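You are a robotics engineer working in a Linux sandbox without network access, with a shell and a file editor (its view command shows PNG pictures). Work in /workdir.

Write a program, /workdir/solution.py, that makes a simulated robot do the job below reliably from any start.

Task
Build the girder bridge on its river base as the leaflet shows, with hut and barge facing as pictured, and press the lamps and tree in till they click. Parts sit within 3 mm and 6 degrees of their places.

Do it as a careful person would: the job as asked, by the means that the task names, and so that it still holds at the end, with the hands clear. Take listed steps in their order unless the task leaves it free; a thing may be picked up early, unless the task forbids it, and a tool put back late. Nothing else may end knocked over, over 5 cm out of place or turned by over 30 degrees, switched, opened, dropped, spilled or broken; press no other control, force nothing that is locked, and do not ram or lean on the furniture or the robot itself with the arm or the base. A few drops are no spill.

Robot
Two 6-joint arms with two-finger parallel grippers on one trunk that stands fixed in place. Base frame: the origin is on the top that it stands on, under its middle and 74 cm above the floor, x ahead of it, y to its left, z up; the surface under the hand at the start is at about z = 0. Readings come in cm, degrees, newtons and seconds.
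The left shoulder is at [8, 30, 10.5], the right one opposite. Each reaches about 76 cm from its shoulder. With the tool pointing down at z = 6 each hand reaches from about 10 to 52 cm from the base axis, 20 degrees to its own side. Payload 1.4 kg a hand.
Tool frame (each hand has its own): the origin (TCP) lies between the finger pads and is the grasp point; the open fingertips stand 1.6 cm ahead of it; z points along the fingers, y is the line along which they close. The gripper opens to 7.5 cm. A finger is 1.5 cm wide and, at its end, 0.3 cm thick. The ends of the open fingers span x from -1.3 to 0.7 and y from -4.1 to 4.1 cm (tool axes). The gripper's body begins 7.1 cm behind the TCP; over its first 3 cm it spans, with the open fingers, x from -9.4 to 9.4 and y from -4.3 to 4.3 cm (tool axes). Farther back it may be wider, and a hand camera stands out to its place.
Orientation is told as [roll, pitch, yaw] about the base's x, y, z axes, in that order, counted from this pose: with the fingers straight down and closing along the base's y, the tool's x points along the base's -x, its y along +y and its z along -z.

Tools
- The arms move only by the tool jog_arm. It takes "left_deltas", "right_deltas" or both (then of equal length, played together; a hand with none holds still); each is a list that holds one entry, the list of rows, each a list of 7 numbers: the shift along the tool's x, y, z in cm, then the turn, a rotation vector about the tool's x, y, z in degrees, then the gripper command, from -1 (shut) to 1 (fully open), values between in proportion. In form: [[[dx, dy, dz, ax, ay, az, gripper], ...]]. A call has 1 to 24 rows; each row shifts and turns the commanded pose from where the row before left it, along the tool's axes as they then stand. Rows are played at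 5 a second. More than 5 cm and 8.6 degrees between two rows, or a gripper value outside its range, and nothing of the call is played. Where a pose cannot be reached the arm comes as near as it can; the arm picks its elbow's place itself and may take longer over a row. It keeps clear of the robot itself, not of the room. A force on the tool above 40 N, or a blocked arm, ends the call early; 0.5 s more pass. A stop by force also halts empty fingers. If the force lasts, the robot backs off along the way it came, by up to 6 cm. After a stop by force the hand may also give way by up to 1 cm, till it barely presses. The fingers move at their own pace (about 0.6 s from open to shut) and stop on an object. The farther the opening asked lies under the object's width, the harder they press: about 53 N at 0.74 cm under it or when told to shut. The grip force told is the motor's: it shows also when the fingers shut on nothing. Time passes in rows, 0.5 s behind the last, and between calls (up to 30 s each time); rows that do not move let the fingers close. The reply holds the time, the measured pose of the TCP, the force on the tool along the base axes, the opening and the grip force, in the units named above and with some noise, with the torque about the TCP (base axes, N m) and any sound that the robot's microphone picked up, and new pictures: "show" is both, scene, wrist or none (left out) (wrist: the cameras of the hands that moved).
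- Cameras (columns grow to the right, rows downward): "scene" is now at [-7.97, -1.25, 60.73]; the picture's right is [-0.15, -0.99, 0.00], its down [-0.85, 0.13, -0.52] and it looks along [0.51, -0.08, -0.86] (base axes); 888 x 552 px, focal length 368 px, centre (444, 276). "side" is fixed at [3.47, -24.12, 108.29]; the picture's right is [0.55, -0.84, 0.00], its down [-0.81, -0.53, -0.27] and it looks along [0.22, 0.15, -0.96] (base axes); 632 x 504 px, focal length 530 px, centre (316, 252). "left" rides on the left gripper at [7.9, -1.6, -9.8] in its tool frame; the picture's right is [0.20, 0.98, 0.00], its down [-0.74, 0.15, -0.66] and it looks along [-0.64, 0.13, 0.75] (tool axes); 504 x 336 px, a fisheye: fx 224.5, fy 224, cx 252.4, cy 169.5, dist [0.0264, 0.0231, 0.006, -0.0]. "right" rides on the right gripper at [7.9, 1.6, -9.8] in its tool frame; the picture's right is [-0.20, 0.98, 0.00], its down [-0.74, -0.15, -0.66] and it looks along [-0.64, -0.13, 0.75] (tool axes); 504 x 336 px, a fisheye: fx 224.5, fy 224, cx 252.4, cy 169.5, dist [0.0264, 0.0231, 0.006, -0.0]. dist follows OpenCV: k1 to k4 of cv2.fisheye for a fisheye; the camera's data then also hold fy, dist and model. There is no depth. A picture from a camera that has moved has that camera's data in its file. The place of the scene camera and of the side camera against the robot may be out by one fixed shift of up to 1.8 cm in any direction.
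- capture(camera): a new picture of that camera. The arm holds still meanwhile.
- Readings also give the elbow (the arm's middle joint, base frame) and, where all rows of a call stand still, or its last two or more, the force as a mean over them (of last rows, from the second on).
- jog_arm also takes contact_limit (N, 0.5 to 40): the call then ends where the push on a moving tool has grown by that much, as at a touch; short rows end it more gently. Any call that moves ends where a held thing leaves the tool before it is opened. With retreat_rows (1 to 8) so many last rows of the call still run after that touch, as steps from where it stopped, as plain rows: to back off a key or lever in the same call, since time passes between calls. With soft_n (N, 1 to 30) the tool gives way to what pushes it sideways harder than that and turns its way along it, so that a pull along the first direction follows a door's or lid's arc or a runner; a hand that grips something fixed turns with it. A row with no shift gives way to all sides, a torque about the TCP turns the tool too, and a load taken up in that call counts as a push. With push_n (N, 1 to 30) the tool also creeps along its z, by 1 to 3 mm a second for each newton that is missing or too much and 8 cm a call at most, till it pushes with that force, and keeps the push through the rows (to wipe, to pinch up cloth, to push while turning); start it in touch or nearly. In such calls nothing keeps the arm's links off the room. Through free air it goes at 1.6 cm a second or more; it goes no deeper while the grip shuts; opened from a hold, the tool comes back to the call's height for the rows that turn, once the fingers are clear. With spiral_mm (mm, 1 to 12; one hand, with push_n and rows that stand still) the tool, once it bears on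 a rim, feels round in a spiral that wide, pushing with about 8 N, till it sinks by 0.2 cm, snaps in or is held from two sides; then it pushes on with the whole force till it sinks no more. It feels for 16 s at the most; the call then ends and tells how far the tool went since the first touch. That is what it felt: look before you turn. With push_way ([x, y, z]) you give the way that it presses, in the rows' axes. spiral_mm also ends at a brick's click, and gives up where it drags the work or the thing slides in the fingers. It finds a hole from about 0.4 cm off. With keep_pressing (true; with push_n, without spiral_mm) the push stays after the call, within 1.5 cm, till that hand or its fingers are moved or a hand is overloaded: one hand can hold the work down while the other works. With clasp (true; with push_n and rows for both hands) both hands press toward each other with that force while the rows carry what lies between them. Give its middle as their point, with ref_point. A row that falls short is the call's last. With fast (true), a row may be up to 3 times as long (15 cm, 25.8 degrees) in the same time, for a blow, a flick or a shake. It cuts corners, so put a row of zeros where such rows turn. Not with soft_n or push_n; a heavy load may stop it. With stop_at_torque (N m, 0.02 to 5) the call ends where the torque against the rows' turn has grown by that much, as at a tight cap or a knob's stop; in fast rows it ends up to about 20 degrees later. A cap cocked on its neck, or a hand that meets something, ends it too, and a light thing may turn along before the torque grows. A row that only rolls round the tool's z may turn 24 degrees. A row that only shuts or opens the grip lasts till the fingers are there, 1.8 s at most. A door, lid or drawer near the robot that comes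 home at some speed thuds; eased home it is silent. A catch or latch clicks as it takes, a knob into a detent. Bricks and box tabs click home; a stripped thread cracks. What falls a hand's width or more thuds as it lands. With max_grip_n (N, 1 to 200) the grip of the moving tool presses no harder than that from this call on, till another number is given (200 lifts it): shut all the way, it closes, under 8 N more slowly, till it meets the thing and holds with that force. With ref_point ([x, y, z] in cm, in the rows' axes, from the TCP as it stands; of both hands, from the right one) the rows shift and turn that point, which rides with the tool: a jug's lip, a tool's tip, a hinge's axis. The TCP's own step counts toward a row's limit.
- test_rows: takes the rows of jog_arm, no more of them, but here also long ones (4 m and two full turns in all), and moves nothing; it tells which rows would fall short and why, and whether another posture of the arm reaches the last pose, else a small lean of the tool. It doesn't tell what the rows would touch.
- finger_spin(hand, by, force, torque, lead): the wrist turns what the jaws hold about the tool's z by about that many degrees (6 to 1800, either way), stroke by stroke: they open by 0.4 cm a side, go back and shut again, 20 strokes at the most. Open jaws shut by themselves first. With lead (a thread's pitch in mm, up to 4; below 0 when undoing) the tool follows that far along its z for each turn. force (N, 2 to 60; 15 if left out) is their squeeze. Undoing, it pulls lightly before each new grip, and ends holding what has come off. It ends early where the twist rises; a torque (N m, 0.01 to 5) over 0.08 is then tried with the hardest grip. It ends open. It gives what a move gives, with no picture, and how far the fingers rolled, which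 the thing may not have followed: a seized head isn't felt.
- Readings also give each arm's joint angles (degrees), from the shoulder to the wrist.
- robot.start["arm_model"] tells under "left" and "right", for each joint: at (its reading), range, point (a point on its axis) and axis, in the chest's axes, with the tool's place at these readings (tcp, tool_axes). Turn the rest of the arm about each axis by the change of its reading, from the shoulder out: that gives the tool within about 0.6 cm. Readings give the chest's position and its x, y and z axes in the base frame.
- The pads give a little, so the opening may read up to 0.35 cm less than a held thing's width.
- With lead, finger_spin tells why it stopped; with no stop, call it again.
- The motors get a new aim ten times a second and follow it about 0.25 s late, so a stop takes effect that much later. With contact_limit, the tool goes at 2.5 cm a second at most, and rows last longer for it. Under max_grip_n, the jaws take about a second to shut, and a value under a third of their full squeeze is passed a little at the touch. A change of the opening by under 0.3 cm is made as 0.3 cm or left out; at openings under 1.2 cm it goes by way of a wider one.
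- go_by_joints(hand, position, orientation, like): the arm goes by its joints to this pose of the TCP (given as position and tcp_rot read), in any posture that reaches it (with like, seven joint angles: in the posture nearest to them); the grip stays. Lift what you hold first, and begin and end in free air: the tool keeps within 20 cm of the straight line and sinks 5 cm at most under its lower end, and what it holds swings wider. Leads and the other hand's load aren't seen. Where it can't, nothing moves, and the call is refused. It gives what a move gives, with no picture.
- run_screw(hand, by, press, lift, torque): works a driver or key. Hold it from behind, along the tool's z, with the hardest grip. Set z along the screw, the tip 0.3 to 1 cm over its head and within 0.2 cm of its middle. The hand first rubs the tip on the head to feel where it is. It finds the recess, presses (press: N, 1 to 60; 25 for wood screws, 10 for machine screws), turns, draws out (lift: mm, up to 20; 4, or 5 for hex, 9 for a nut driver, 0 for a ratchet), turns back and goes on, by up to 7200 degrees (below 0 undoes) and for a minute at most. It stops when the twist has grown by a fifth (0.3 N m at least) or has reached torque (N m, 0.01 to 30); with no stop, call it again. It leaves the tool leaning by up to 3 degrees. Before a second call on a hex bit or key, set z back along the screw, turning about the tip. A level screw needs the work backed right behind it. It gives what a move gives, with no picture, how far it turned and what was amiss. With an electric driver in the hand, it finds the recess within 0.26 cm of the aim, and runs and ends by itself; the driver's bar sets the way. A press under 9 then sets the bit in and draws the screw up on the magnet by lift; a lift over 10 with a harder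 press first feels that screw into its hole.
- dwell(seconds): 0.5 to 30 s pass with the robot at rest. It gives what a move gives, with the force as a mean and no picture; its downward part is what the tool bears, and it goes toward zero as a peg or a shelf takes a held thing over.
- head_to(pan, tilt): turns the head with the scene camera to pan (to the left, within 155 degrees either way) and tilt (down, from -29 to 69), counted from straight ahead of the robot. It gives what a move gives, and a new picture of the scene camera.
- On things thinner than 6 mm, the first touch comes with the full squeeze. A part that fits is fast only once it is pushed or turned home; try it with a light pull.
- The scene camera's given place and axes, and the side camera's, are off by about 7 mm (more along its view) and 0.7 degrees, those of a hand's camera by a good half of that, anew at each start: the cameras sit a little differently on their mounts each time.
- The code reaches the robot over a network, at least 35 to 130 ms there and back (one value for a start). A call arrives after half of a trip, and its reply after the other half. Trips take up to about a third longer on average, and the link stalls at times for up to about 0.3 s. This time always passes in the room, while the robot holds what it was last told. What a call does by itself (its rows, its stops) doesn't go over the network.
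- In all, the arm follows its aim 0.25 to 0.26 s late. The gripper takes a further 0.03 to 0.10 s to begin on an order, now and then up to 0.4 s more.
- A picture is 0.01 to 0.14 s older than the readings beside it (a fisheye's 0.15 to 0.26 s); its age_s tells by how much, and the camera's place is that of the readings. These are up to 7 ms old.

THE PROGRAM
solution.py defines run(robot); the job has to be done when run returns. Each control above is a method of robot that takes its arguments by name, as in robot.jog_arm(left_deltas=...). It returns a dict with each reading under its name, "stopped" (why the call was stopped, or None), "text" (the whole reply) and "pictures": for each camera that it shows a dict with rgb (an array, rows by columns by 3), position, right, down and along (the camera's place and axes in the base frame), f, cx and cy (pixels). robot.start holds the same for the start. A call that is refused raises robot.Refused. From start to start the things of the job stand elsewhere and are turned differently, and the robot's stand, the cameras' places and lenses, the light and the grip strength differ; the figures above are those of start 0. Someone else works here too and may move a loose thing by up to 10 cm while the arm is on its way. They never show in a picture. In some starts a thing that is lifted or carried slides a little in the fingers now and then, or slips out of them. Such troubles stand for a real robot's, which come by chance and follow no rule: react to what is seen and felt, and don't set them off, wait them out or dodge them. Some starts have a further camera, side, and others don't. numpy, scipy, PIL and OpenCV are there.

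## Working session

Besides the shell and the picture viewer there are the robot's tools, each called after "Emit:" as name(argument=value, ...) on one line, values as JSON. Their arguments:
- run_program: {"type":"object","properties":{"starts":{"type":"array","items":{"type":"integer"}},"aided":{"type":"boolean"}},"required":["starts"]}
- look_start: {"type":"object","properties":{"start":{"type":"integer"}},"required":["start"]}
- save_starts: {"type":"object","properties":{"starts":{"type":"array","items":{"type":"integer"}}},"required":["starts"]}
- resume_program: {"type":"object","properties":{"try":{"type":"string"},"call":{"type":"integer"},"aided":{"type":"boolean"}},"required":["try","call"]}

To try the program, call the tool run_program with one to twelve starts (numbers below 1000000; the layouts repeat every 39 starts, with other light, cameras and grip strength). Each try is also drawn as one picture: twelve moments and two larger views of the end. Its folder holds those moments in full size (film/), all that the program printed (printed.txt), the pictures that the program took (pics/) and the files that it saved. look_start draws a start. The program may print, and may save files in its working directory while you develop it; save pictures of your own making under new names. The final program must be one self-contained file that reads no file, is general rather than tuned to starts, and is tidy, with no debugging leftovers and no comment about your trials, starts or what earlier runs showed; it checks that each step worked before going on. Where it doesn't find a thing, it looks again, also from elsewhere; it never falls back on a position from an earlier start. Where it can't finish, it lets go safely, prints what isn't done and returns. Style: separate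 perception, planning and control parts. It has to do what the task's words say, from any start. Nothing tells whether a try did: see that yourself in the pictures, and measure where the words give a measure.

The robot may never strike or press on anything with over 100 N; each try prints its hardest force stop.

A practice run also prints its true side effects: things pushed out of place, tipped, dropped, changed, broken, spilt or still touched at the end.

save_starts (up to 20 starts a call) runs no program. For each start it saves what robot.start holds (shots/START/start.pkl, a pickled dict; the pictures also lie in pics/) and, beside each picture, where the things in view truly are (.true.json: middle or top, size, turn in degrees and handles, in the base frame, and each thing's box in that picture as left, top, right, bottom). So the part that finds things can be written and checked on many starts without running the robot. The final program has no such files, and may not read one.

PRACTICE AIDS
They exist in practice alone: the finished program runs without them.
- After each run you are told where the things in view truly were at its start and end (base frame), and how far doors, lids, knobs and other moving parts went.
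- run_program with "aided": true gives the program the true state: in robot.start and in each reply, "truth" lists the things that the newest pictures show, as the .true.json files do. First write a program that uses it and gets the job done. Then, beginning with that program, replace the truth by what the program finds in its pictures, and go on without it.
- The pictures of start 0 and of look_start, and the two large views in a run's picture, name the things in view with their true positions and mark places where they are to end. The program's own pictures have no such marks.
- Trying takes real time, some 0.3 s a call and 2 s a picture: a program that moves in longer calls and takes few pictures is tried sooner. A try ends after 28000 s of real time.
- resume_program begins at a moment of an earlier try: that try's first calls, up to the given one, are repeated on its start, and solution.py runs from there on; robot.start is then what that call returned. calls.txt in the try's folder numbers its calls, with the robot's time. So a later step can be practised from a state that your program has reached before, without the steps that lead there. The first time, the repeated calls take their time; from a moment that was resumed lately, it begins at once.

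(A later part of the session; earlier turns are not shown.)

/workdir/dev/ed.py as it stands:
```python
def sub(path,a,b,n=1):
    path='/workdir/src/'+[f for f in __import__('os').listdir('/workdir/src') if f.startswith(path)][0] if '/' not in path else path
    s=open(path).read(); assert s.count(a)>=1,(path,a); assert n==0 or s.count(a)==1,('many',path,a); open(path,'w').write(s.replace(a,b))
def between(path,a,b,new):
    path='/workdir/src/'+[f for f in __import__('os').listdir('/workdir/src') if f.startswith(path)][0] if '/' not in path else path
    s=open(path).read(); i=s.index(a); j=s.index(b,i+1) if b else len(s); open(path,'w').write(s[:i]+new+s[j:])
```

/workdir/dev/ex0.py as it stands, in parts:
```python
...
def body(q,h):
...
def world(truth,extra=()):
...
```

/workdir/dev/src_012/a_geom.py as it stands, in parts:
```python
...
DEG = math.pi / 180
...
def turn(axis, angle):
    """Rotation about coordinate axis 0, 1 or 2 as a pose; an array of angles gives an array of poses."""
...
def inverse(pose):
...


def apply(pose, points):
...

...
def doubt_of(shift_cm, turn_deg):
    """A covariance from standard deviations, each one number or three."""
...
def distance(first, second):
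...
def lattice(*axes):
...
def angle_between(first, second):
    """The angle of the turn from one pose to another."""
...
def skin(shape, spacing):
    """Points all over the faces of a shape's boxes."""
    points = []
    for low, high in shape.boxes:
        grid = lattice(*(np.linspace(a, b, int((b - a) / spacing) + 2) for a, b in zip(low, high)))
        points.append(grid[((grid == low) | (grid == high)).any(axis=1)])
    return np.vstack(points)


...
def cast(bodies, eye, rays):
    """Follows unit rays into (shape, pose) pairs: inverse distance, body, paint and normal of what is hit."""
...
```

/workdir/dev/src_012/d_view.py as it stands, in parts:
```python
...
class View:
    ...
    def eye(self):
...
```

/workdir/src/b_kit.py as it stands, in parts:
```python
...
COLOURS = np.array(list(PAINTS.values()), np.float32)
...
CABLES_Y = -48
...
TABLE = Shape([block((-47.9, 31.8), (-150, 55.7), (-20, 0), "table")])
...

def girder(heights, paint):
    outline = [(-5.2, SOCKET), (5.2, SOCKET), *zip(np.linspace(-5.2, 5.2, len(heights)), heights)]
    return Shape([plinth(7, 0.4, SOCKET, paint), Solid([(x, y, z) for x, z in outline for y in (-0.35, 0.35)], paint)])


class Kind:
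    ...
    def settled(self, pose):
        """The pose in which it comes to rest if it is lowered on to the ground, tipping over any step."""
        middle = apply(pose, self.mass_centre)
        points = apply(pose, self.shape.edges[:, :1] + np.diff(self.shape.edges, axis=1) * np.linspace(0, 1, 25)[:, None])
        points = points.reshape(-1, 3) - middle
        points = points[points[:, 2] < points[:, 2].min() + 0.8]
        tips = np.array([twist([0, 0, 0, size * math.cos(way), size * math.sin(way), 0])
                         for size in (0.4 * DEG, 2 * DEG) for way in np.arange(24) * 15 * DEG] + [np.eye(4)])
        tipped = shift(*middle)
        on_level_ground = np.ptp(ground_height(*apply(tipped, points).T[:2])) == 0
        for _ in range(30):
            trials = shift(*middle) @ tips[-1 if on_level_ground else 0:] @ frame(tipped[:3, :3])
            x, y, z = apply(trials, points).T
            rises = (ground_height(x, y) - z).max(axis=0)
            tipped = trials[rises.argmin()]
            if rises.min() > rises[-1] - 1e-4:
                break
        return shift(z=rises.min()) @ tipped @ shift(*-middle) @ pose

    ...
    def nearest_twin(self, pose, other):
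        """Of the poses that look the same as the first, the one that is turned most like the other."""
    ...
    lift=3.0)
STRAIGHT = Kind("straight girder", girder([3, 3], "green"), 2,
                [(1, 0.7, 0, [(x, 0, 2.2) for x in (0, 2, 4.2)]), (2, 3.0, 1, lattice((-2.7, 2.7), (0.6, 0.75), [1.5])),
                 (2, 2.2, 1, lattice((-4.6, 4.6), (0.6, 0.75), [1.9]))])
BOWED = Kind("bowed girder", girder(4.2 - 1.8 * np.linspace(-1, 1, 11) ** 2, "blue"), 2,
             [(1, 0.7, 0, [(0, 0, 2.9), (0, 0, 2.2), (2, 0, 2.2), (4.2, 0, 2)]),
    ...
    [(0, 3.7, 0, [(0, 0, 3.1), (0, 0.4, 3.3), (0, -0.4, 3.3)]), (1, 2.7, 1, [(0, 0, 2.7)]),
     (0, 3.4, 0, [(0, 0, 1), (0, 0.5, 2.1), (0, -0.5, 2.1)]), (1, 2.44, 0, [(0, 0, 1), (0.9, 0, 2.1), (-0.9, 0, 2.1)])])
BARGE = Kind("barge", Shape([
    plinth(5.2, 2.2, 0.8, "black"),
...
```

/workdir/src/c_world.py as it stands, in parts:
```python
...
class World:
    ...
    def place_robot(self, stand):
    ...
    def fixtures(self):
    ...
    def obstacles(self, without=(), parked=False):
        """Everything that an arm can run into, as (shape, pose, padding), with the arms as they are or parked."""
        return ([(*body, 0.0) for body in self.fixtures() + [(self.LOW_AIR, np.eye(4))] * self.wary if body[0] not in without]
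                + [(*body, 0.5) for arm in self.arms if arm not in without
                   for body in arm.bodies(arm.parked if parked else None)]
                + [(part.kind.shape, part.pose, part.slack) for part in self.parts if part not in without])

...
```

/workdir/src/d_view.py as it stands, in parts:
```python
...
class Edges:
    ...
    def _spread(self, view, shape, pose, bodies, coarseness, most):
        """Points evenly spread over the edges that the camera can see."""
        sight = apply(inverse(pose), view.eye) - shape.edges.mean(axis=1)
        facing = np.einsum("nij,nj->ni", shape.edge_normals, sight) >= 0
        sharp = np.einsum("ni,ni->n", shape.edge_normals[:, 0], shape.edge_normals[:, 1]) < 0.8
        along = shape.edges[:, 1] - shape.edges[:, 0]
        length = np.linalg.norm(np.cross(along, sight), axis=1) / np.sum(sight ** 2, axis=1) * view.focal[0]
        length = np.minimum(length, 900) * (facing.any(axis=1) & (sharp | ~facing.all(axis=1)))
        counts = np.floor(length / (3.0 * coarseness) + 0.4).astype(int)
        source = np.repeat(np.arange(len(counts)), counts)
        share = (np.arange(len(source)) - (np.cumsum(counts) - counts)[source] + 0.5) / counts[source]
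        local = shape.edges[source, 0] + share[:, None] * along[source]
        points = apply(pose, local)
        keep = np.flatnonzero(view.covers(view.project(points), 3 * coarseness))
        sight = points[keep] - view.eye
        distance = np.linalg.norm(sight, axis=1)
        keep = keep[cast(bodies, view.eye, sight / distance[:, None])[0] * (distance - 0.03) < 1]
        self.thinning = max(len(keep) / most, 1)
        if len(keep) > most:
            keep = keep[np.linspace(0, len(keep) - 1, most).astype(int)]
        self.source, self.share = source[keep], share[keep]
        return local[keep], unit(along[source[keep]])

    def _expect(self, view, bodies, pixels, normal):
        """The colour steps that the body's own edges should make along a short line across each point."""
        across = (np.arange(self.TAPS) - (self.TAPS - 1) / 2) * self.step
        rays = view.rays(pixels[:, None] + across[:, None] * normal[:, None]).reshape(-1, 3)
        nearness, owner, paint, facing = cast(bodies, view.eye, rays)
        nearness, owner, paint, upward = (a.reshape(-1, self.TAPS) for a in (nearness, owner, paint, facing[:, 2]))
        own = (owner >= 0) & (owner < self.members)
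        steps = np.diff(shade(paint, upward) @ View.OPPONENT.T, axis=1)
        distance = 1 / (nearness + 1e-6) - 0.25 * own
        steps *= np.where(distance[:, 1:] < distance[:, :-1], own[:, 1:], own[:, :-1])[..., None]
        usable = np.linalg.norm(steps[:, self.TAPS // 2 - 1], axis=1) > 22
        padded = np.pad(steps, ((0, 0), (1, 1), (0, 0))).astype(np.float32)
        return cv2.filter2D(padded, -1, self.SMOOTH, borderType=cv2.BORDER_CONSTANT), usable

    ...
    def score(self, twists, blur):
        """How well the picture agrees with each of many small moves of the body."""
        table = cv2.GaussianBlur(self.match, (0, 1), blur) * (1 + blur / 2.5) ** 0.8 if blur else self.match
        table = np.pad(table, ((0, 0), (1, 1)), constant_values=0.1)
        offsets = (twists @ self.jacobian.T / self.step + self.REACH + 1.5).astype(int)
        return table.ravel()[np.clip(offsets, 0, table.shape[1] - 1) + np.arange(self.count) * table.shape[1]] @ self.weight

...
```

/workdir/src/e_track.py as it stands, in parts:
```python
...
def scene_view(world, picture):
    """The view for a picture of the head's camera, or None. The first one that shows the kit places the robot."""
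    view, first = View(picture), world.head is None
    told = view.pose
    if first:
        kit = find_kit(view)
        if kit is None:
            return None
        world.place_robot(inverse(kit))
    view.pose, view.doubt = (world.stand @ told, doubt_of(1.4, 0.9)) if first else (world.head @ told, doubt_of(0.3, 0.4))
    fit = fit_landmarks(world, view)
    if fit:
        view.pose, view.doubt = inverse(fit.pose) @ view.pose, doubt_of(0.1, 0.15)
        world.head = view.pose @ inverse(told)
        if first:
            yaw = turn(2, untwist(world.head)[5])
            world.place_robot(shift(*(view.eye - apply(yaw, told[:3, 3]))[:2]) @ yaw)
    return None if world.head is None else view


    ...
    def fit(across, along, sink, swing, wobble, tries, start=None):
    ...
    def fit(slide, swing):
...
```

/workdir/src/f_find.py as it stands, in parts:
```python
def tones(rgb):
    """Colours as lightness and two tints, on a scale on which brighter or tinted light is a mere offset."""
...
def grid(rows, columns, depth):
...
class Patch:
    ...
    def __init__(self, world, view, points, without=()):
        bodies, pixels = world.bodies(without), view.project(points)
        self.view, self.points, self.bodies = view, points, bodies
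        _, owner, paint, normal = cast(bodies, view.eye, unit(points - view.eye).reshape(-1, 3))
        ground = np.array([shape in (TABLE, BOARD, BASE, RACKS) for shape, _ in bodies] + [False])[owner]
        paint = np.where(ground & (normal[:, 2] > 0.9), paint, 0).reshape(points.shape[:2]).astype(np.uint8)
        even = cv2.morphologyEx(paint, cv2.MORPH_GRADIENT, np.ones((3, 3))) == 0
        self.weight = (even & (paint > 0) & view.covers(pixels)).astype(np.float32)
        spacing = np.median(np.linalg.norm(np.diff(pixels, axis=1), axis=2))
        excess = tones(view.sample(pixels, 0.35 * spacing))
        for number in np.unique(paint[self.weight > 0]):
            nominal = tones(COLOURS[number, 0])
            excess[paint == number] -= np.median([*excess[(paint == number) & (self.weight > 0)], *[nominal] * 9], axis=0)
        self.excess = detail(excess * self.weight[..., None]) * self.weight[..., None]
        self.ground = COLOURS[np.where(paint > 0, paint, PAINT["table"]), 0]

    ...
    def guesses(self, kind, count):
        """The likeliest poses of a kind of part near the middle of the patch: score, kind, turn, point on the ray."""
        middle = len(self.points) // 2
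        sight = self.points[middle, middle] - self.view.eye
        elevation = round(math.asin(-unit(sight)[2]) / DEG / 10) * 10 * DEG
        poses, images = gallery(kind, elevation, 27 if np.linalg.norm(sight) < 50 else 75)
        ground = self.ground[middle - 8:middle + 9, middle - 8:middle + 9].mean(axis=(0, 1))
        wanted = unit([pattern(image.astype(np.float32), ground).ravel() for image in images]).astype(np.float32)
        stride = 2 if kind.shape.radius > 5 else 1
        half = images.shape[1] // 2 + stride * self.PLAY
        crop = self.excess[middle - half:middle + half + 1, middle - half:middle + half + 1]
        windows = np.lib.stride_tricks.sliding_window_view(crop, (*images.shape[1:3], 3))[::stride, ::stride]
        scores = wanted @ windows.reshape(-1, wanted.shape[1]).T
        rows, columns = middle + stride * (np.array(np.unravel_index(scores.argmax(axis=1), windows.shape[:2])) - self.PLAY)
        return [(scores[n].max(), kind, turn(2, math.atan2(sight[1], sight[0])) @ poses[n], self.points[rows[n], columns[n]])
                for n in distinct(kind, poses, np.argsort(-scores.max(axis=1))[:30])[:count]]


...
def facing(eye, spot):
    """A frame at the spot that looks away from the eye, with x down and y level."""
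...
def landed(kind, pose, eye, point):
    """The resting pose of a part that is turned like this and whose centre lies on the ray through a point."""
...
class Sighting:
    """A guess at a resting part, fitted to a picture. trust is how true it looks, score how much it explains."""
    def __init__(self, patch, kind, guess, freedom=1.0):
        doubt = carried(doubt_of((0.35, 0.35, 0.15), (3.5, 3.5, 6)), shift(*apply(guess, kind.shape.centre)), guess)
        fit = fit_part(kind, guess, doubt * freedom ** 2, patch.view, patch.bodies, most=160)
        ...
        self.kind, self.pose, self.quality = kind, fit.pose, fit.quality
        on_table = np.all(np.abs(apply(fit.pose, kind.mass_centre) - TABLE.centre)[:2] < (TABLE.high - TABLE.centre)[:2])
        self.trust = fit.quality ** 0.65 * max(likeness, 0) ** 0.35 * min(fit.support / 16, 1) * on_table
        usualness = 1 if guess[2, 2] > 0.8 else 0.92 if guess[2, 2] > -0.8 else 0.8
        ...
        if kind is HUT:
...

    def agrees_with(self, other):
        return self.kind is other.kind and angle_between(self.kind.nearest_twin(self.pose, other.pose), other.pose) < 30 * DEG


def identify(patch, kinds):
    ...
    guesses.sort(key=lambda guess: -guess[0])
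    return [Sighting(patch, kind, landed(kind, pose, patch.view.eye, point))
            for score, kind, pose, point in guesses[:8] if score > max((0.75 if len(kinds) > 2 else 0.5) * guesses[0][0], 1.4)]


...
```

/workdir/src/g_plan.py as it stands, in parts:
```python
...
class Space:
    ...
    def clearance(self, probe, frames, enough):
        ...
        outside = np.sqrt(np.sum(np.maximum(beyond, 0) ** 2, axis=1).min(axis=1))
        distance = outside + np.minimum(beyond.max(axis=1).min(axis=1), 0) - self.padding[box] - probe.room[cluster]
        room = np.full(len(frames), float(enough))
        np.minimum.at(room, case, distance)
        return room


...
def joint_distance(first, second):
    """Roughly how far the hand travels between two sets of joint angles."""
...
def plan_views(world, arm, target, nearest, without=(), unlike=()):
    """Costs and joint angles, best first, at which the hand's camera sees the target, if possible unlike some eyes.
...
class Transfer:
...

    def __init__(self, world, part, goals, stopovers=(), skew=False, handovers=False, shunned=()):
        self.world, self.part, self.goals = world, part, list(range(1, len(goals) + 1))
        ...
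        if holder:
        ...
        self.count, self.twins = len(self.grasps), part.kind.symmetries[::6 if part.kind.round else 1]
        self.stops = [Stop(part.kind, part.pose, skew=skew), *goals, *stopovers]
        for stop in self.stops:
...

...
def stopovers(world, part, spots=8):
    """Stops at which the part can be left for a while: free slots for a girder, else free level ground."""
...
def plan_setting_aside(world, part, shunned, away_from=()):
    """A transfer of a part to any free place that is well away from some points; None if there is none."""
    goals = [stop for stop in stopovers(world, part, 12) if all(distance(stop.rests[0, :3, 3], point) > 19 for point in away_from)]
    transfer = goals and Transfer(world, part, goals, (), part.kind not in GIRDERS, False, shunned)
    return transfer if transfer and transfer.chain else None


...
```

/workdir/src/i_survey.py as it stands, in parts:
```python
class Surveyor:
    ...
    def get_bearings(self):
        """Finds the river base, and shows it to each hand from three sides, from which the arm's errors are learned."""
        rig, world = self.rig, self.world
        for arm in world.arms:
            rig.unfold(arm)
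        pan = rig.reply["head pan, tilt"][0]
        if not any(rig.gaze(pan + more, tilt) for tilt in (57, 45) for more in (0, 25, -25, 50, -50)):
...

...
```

```bash
cd /workdir/dev; cat > e4.py <<'EOF'
from ed import *
sub('a_', '''        grid = lattice(*(np.linspace(a, b, int((b - a) / spacing) + 2) for a, b in zip(low, high)))
        points.append(grid[((grid == low) | (grid == high)).any(axis=1)])''',
'''        filling = lattice(*(np.linspace(a, b, int((b - a) / spacing) + 2) for a, b in zip(low, high)))
        points.append(filling[((filling == low) | (filling == high)).any(axis=1)])''')
sub('b_','def girder(heights, paint):','def plate(heights, paint):')
sub('b_','girder([3, 3], "green")','plate([3, 3], "green")')
sub('b_','girder(4.2 - 1.8','plate(4.2 - 1.8')
sub('b_','''        middle = apply(pose, self.mass_centre)
        points = apply(pose, self.shape.edges[:, :1] + np.diff(self.shape.edges, axis=1) * np.linspace(0, 1, 25)[:, None])
        points = points.reshape(-1, 3) - middle
''','''        middle = apply(pose, self.mass_centre)
        points = apply(pose, np.linspace(self.shape.edges[:, 0], self.shape.edges[:, 1], 25).reshape(-1, 3)) - middle
''')
sub('b_','''     (0, 3.4, 0, [(0, 0, 1), (0, 0.5, 2.1), (0, -0.5, 2.1)]), (1, 2.44, 0, [(0, 0, 1), (0.9, 0, 2.1), (-0.9, 0, 2.1)])])''',
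'''     (0, 3.4, 0, [(0, 0, 1), (0, 0.5, 2.1), (0, -0.5, 2.1)]),
     (1, 2.44, 0, [(0, 0, 1), (0.9, 0, 2.1), (-0.9, 0, 2.1)])])''')
sub('c_world','''        return ([(*body, 0.0) for body in self.fixtures() + [(self.LOW_AIR, np.eye(4))] * self.wary if body[0] not in without]
''','''        fixed = self.fixtures() + [(self.LOW_AIR, np.eye(4))] * self.wary
        return ([(*body, 0.0) for body in fixed if body[0] not in without]
''')
sub('d_','''        facing = np.einsum("nij,nj->ni", shape.edge_normals, sight) >= 0''','''        frontal = np.einsum("nij,nj->ni", shape.edge_normals, sight) >= 0''')
sub('d_','''(facing.any(axis=1) & (sharp | ~facing.all(axis=1)))''','''(frontal.any(axis=1) & (sharp | ~frontal.all(axis=1)))''')
sub('d_','''        distance = np.linalg.norm(sight, axis=1)
        keep = keep[cast(bodies, view.eye, sight / distance[:, None])[0] * (distance - 0.03) < 1]''',
'''        ranges = np.linalg.norm(sight, axis=1)
        keep = keep[cast(bodies, view.eye, sight / ranges[:, None])[0] * (ranges - 0.03) < 1]''')
sub('d_','''        nearness, owner, paint, facing = cast(bodies, view.eye, rays)
        nearness, owner, paint, upward = (a.reshape(-1, self.TAPS) for a in (nearness, owner, paint, facing[:, 2]))''',
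'''        nearness, owner, paint, outward = cast(bodies, view.eye, rays)
        nearness, owner, paint, upward = (a.reshape(-1, self.TAPS) for a in (nearness, owner, paint, outward[:, 2]))''')
sub('d_','''        distance = 1 / (nearness + 1e-6) - 0.25 * own
        steps *= np.where(distance[:, 1:] < distance[:, :-1], own[:, 1:], own[:, :-1])[..., None]''',
'''        ranges = 1 / (nearness + 1e-6) - 0.25 * own
        steps *= np.where(ranges[:, 1:] < ranges[:, :-1], own[:, 1:], own[:, :-1])[..., None]''')
sub('d_','''        return table.ravel()[np.clip(offsets, 0, table.shape[1] - 1) + np.arange(self.count) * table.shape[1]] @ self.weight''',
'''        width = table.shape[1]
        return table.ravel()[np.clip(offsets, 0, width - 1) + np.arange(self.count) * width] @ self.weight''')
sub('e_','''        world.place_robot(inverse(kit))
    view.pose, view.doubt = (world.stand @ told, doubt_of(1.4, 0.9)) if first else (world.head @ told, doubt_of(0.3, 0.4))
''','''        world.place_robot(inverse(kit))
        view.pose, view.doubt = world.stand @ told, doubt_of(1.4, 0.9)
    else:
        view.pose, view.doubt = world.head @ told, doubt_of(0.3, 0.4)
''')
sub('f_','''            nominal = tones(COLOURS[number, 0])
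            excess[paint == number] -= np.median([*excess[(paint == number) & (self.weight > 0)], *[nominal] * 9], axis=0)''',
'''            seen, nominal = excess[(paint == number) & (self.weight > 0)], tones(COLOURS[number, 0])
            excess[paint == number] -= np.median([*seen, *[nominal] * 9], axis=0)''')
sub('f_','''        rows, columns = middle + stride * (np.array(np.unravel_index(scores.argmax(axis=1), windows.shape[:2])) - self.PLAY)
        return [(scores[n].max(), kind, turn(2, math.atan2(sight[1], sight[0])) @ poses[n], self.points[rows[n], columns[n]])
''','''        best = np.array(np.unravel_index(scores.argmax(axis=1), windows.shape[:2]))
        rows, columns = middle + stride * (best - self.PLAY)
        bearing = turn(2, math.atan2(sight[1], sight[0]))
        return [(scores[n].max(), kind, bearing @ poses[n], self.points[rows[n], columns[n]])
''')
sub('f_','''        on_table = np.all(np.abs(apply(fit.pose, kind.mass_centre) - TABLE.centre)[:2] < (TABLE.high - TABLE.centre)[:2])
''','''        place = apply(fit.pose, kind.mass_centre)[:2]
        on_table = np.all((TABLE.low[:2] < place) & (place < TABLE.high[:2]))
''')
sub('f_','''        return self.kind is other.kind and angle_between(self.kind.nearest_twin(self.pose, other.pose), other.pose) < 30 * DEG''',
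'''        twin = self.kind.nearest_twin(self.pose, other.pose)
        return self.kind is other.kind and angle_between(twin, other.pose) < 30 * DEG''')
sub('f_','''    return [Sighting(patch, kind, landed(kind, pose, patch.view.eye, point))
            for score, kind, pose, point in guesses[:8] if score > max((0.75 if len(kinds) > 2 else 0.5) * guesses[0][0], 1.4)]''',
'''    least = max((0.75 if len(kinds) > 2 else 0.5) * guesses[0][0], 1.4) if guesses else 0
    return [Sighting(patch, kind, landed(kind, pose, patch.view.eye, point))
            for score, kind, pose, point in guesses[:8] if score > least]''')
sub('g_','''        distance = outside + np.minimum(beyond.max(axis=1).min(axis=1), 0) - self.padding[box] - probe.room[cluster]
        room = np.full(len(frames), float(enough))
        np.minimum.at(room, case, distance)''','''        gaps = outside + np.minimum(beyond.max(axis=1).min(axis=1), 0) - self.padding[box] - probe.room[cluster]
        room = np.full(len(frames), float(enough))
        np.minimum.at(room, case, gaps)''')
sub('g_','goals, stopovers=(), skew','goals, detours=(), skew')
sub('g_','*goals, *stopovers]','*goals, *detours]')
sub('g_','''    goals = [stop for stop in stopovers(world, part, 12) if all(distance(stop.rests[0, :3, 3], point) > 19 for point in away_from)]''',
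'''    goals = [stop for stop in stopovers(world, part, 12)
             if all(distance(stop.rests[0, :3, 3], point) > 19 for point in away_from)]''')
EOF
python e4.py; cd ..; grep -n "plate\b" src/*.py | head; awk 'length>120 {print FILENAME": "FNR": "$0}' src/*.py; python dev/lint.py; cat dev/mk.sh dev/par.sh; cat dev/xlog.py
```

```text
src/b_kit.py:90:def plate(heights, paint):
src/b_kit.py:181:STRAIGHT = Kind("straight girder", plate([3, 3], "green"), 2,
src/b_kit.py:184:BOWED = Kind("bowed girder", plate(4.2 - 1.8 * np.linspace(-1, 1, 11) ** 2, "blue"), 2,
src/f_find.py:24:        _, score, _, (column, row) = cv2.minMaxLoc(cv2.matchTemplate(seen, wanted, cv2.TM_CCOEFF_NORMED))
src/i_survey.py: 27:         options = [(cost + 0.5 * (joint_distance(arm.joints, arm.parked) < 3), arm, joints) for arm in arms or world.arms
src/i_survey.py: 28:                    for cost, joints in itertools.islice(plan_views(world, arm, target, nearest, without, unlike), 0, 9, 4)]
src/i_survey.py: 89:         """Looks closely at a doubtful part, and settles what it and others near it are, if the view is enough for that."""
src/i_survey.py: 111:         places = lattice(np.arange(TABLE.low[0] + 2, TABLE.high[0] - 2, 2.5), np.arange(CABLES_Y - 8, TABLE.high[1], 2.5), [1.2])
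src/k_build.py: 72:         """Picks up a part that lies awkwardly in whatever way it can, or else moves what crowds the parts or the seat."""
unused ['__init__', 'run', '_']
undefined {'refusal', 'setback'}
#!/bin/bash
cd /workdir; python - src/*.py "$@" <<'P'
import sys,ast
s='\n\n\n'.join(open(f).read().strip('\n') for f in sys.argv[1:])+'\n';ast.parse(s);open('solution.py','w').write(s)
P
wc -l solution.py
#!/bin/bash
# par.sh script args... : runs each arg separately, two at a time
s=$1; shift; printf '%s\n' "$@" | xargs -P2 -n1 python $s
# ---- development logging
import pickle,time,traceback
np.set_printoptions(precision=2,suppress=True,linewidth=200,legacy='1.25')
CAP=[30,2400];LOG=open('log.txt','w');SHOTS=[];PK=open('log.pkl','wb');STATE=dict(n=0,quiet=0,e=None)
def log(*a,**k): print(*a,file=LOG,flush=True,**k)
def tw(M): return untwist(M)/[.1,.1,.1,DEG,DEG,DEG]
def wrap(owner,name):
    def deco(f):
        g=globals();old=g[name] if owner is None else getattr(owner,name)
        new=lambda *a,**k:f(old,*a,**k)
        if owner is None: g[name]=new
        else: setattr(owner,name,new)
    return deco
def flush():
    if STATE['e']: pickle.dump(STATE['e'],PK);PK.flush();STATE['e']=None
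def begin(w,pic,arm):
    flush();p=dict(pic);p['rgb']=cv2.imencode('.png',np.asarray(pic['rgb'],np.uint8))[1].tobytes();STATE['e']=e=dict(pic=p,fits=[],hand=arm and arm.hand)
    log('    picture',STATE['n'],e['hand'],'cpu %.0f'%time.process_time());STATE['n']+=1;return e
def snap(w):
    return dict(stand=w.stand,head=w.head,wary=w.wary,parts=[(p.kind.name,p.pose,p.sure,p.slack,p.seat and p.seat.name) for p in w.parts],
      arms=[dict(told_mount=a.told_mount,joints=a.joints,gap=a.gap,hold=a.hold,firm_hold=a.firm_hold,errors=a.errors,covariance=a.covariance,load=w.parts.index(a.load) if a.load in w.parts else None) for a in w.arms])
def finish(e,w,v):
    if v: e.update(pose=v.pose,kit=v.kit,doubt=v.doubt)
    e['world']=snap(w);return v
@wrap(None,'wrist_view')
def _(old,w,arm,pic,*a,**k): e=begin(w,pic,arm);return finish(e,w,old(w,arm,pic,*a,**k))
@wrap(None,'scene_view')
def _(old,w,pic): e=begin(w,pic,None);return finish(e,w,old(w,pic))
@wrap(Fit,'__init__')
def _(old,self,shape,guess,*a,**k):
    old(self,shape,guess,*a,**k)
    if STATE['quiet']: return
    n=next((x.name for x in KINDS if x.shape is shape),'land' if shape is LANDMARKS else 'group')
    log('      fit',n,'q%.2f n%d/%.2f'%(self.quality,self.support,self.lit_quality),tw(inverse(guess)@self.pose));STATE['e']['fits'].append((n,self.pose,self.quality))
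def quietly(f,*a,**k):
    STATE['quiet']+=1
    try: return f(*a,**k)
    finally: STATE['quiet']-=1
def pd(p): return '%s %s t%.0f'%(p.kind.name,p.centre.round(1),math.acos(np.clip(p.pose[2,2],-1,1))/DEG)
@wrap(None,'discover')
def _(old,w,*a):
    n=len(w.parts);quietly(old,w,*a)
    for p in w.parts[n:]: log('  FOUND',pd(p),'q%.2f'%p.clarity)
@wrap(None,'appraise')
def _(old,w,p,v):
    k=p.kind.name;r=quietly(old,w,p,v);log('  APPRAISE',len(p.views),k[:3],'->',pd(p),'trust %.2f lead %.2f'%r);return r
@wrap(None,'audit')
def _(old,w,v):
    b={p:p.clarity for p in w.loose()};quietly(old,w,v)
    for p in b:
        if not p.sure: log('  AUDIT',pd(p),'%.2f -> %.2f'%(b[p],p.clarity))
@wrap(Rig,'play')
def _(old,self,arm,joints=(),still=0,**o):
    try: r=old(self,arm,joints,still,**o);return r
    finally:
        extra=[l for l in self.reply['text'].split('\n') if l and not l.startswith(('time_s','left_','right_','chest','head','stops so far')) and 'joints allow' not in l]
        log('   %.1f'%self.reply['time_s'],arm.hand[0],len(joints),*[k for k in o],'miss',(arm.tool-arm.links(joints[-1])[5])[:3,3]*10 if len(joints) else '','F',self.force(arm).round(),'gap',arm.gap,*(['NOTE']+extra if extra else []))
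@wrap(Setback,'__init__')
def _(old,self,*a): old(self,*a);log('  SETBACK',*a);STATE['sb']=STATE.get('sb',0)+1
@wrap(Builder,'next_seat')
def _(old,self):
    if STATE.get('sb',0)>CAP[0] or self.rig.reply['time_s']>CAP[1]: log('  SETBACK cap');return None
    return old(self)
def dump(w):
    flush();pickle.dump(snap(w),open('end.pkl','wb'));log('cpu',time.process_time())
@wrap(None,'misfit')
def _(old,k,P,T): r=old(k,P,T);log('  misfit',np.array(r)*10,(P-T)[:3,3]*10,tw(inverse(T)@k.nearest_twin(P,T))[3:]);return r
@wrap(None,'is_seated')
def _(old,w,p,s,v): r=old(w,p,s,v);log('  SEATED' if r else '  UNSEATED',s.name);return r
@wrap(Builder,'execute')
def _(old,self,T,seat=None):
    if not T: return old(self,T,seat)
    log('PLAN',seat and seat.name,pd(T.part),'%.1f'%T.cost,*['%s%s(t%.0f w%.1f)'%(s.arm.hand[0],'*'*s.in_air,math.degrees(math.acos(-s.tool[2,2]*.999999)),s.width) if s else 'held' for s in T.chain],'t=%.0f'%self.rig.reply['time_s']);return old(self,T,seat)
@wrap(Builder,'__init__')
def _(old,self,r): old(self,r);STATE['b']=self
_print=print
def print(*a,**k):
    if 'file' in k or not ':' in str(a[0]) or str(a[0]).startswith(('Not','Stop')): _print(*a,**k)
@wrap(None,'run')
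def _(old,robot):
    try: old(robot)
    except Exception: t=[l for l in traceback.format_exc().split('\n') if l.strip(' ~^')];log(*t,sep='\n');print('EXC',*t[-3:],sep='\n')
    dump(STATE['b'].world)
@wrap(None,'refit_witnessed')
def _(old,w,arm,v,off):
    b=arm.load.pose;old(w,arm,v,off);u=v.eye-arm.load.centre;log('  WITNESS r%.0f'%np.linalg.norm(u),(apply(arm.load.pose,arm.load.kind.shape.centre)-apply(b,arm.load.kind.shape.centre))*10,tw(inverse(b)@arm.load.pose)[3:])
```

```bash
cd /workdir/dev; cat > e5.py <<'EOF'
from ed import *
sub('i_','''        rig, world = self.rig, self.world
        options = [(cost + 0.5 * (joint_distance(arm.joints, arm.parked) < 3), arm, joints) for arm in arms or world.arms
                   for cost, joints in itertools.islice(plan_views(world, arm, target, nearest, without, unlike), 0, 9, 4)]
''','''        rig, world, options = self.rig, self.world, []
        for arm in arms or world.arms:
            views = itertools.islice(plan_views(world, arm, target, nearest, without, unlike), 0, 9, 4)
            idle = joint_distance(arm.joints, arm.parked) < 3
            options += [(cost + 0.5 * idle, arm, joints) for cost, joints in views]
''')
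sub('i_','''"""Looks closely at a doubtful part, and settles what it and others near it are, if the view is enough for that."""''',
'''"""Looks closely at a doubtful part, and settles what it and others near it are, if the view allows that."""''')
sub('i_','''        places = lattice(np.arange(TABLE.low[0] + 2, TABLE.high[0] - 2, 2.5), np.arange(CABLES_Y - 8, TABLE.high[1], 2.5), [1.2])
''','''        places = lattice(np.arange(TABLE.low[0] + 2, TABLE.high[0] - 2, 2.5),
                         np.arange(CABLES_Y - 8, TABLE.high[1], 2.5), [1.2])
''')
sub('k_','''"""Picks up a part that lies awkwardly in whatever way it can, or else moves what crowds the parts or the seat."""''',
'''"""Picks up a part that lies awkwardly in any way it can, or else moves what crowds the parts or the seat."""''')
EOF
python e5.py; cd ..; awk 'length>120 {print FILENAME": "FNR": "$0}' src/*.py; dev/mk.sh dev/xlog.py; cd dev; time ./par.sh mock.py 3 35 2>&1 | tail
```

```text
2827 solution.py
The bridge is built.
1047.3999999999996 188.959787416 [('left lamp', 0.6), ('right lamp', 0.5), ('tree', 0.6)]
The bridge is built.
1101.3999999999996 204.316191124 [('left lamp', 0.5), ('right lamp', 0.5), ('tree', 0.5)]
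real	3m29.736s
user	6m29.928s
sys	0m3.753s
```

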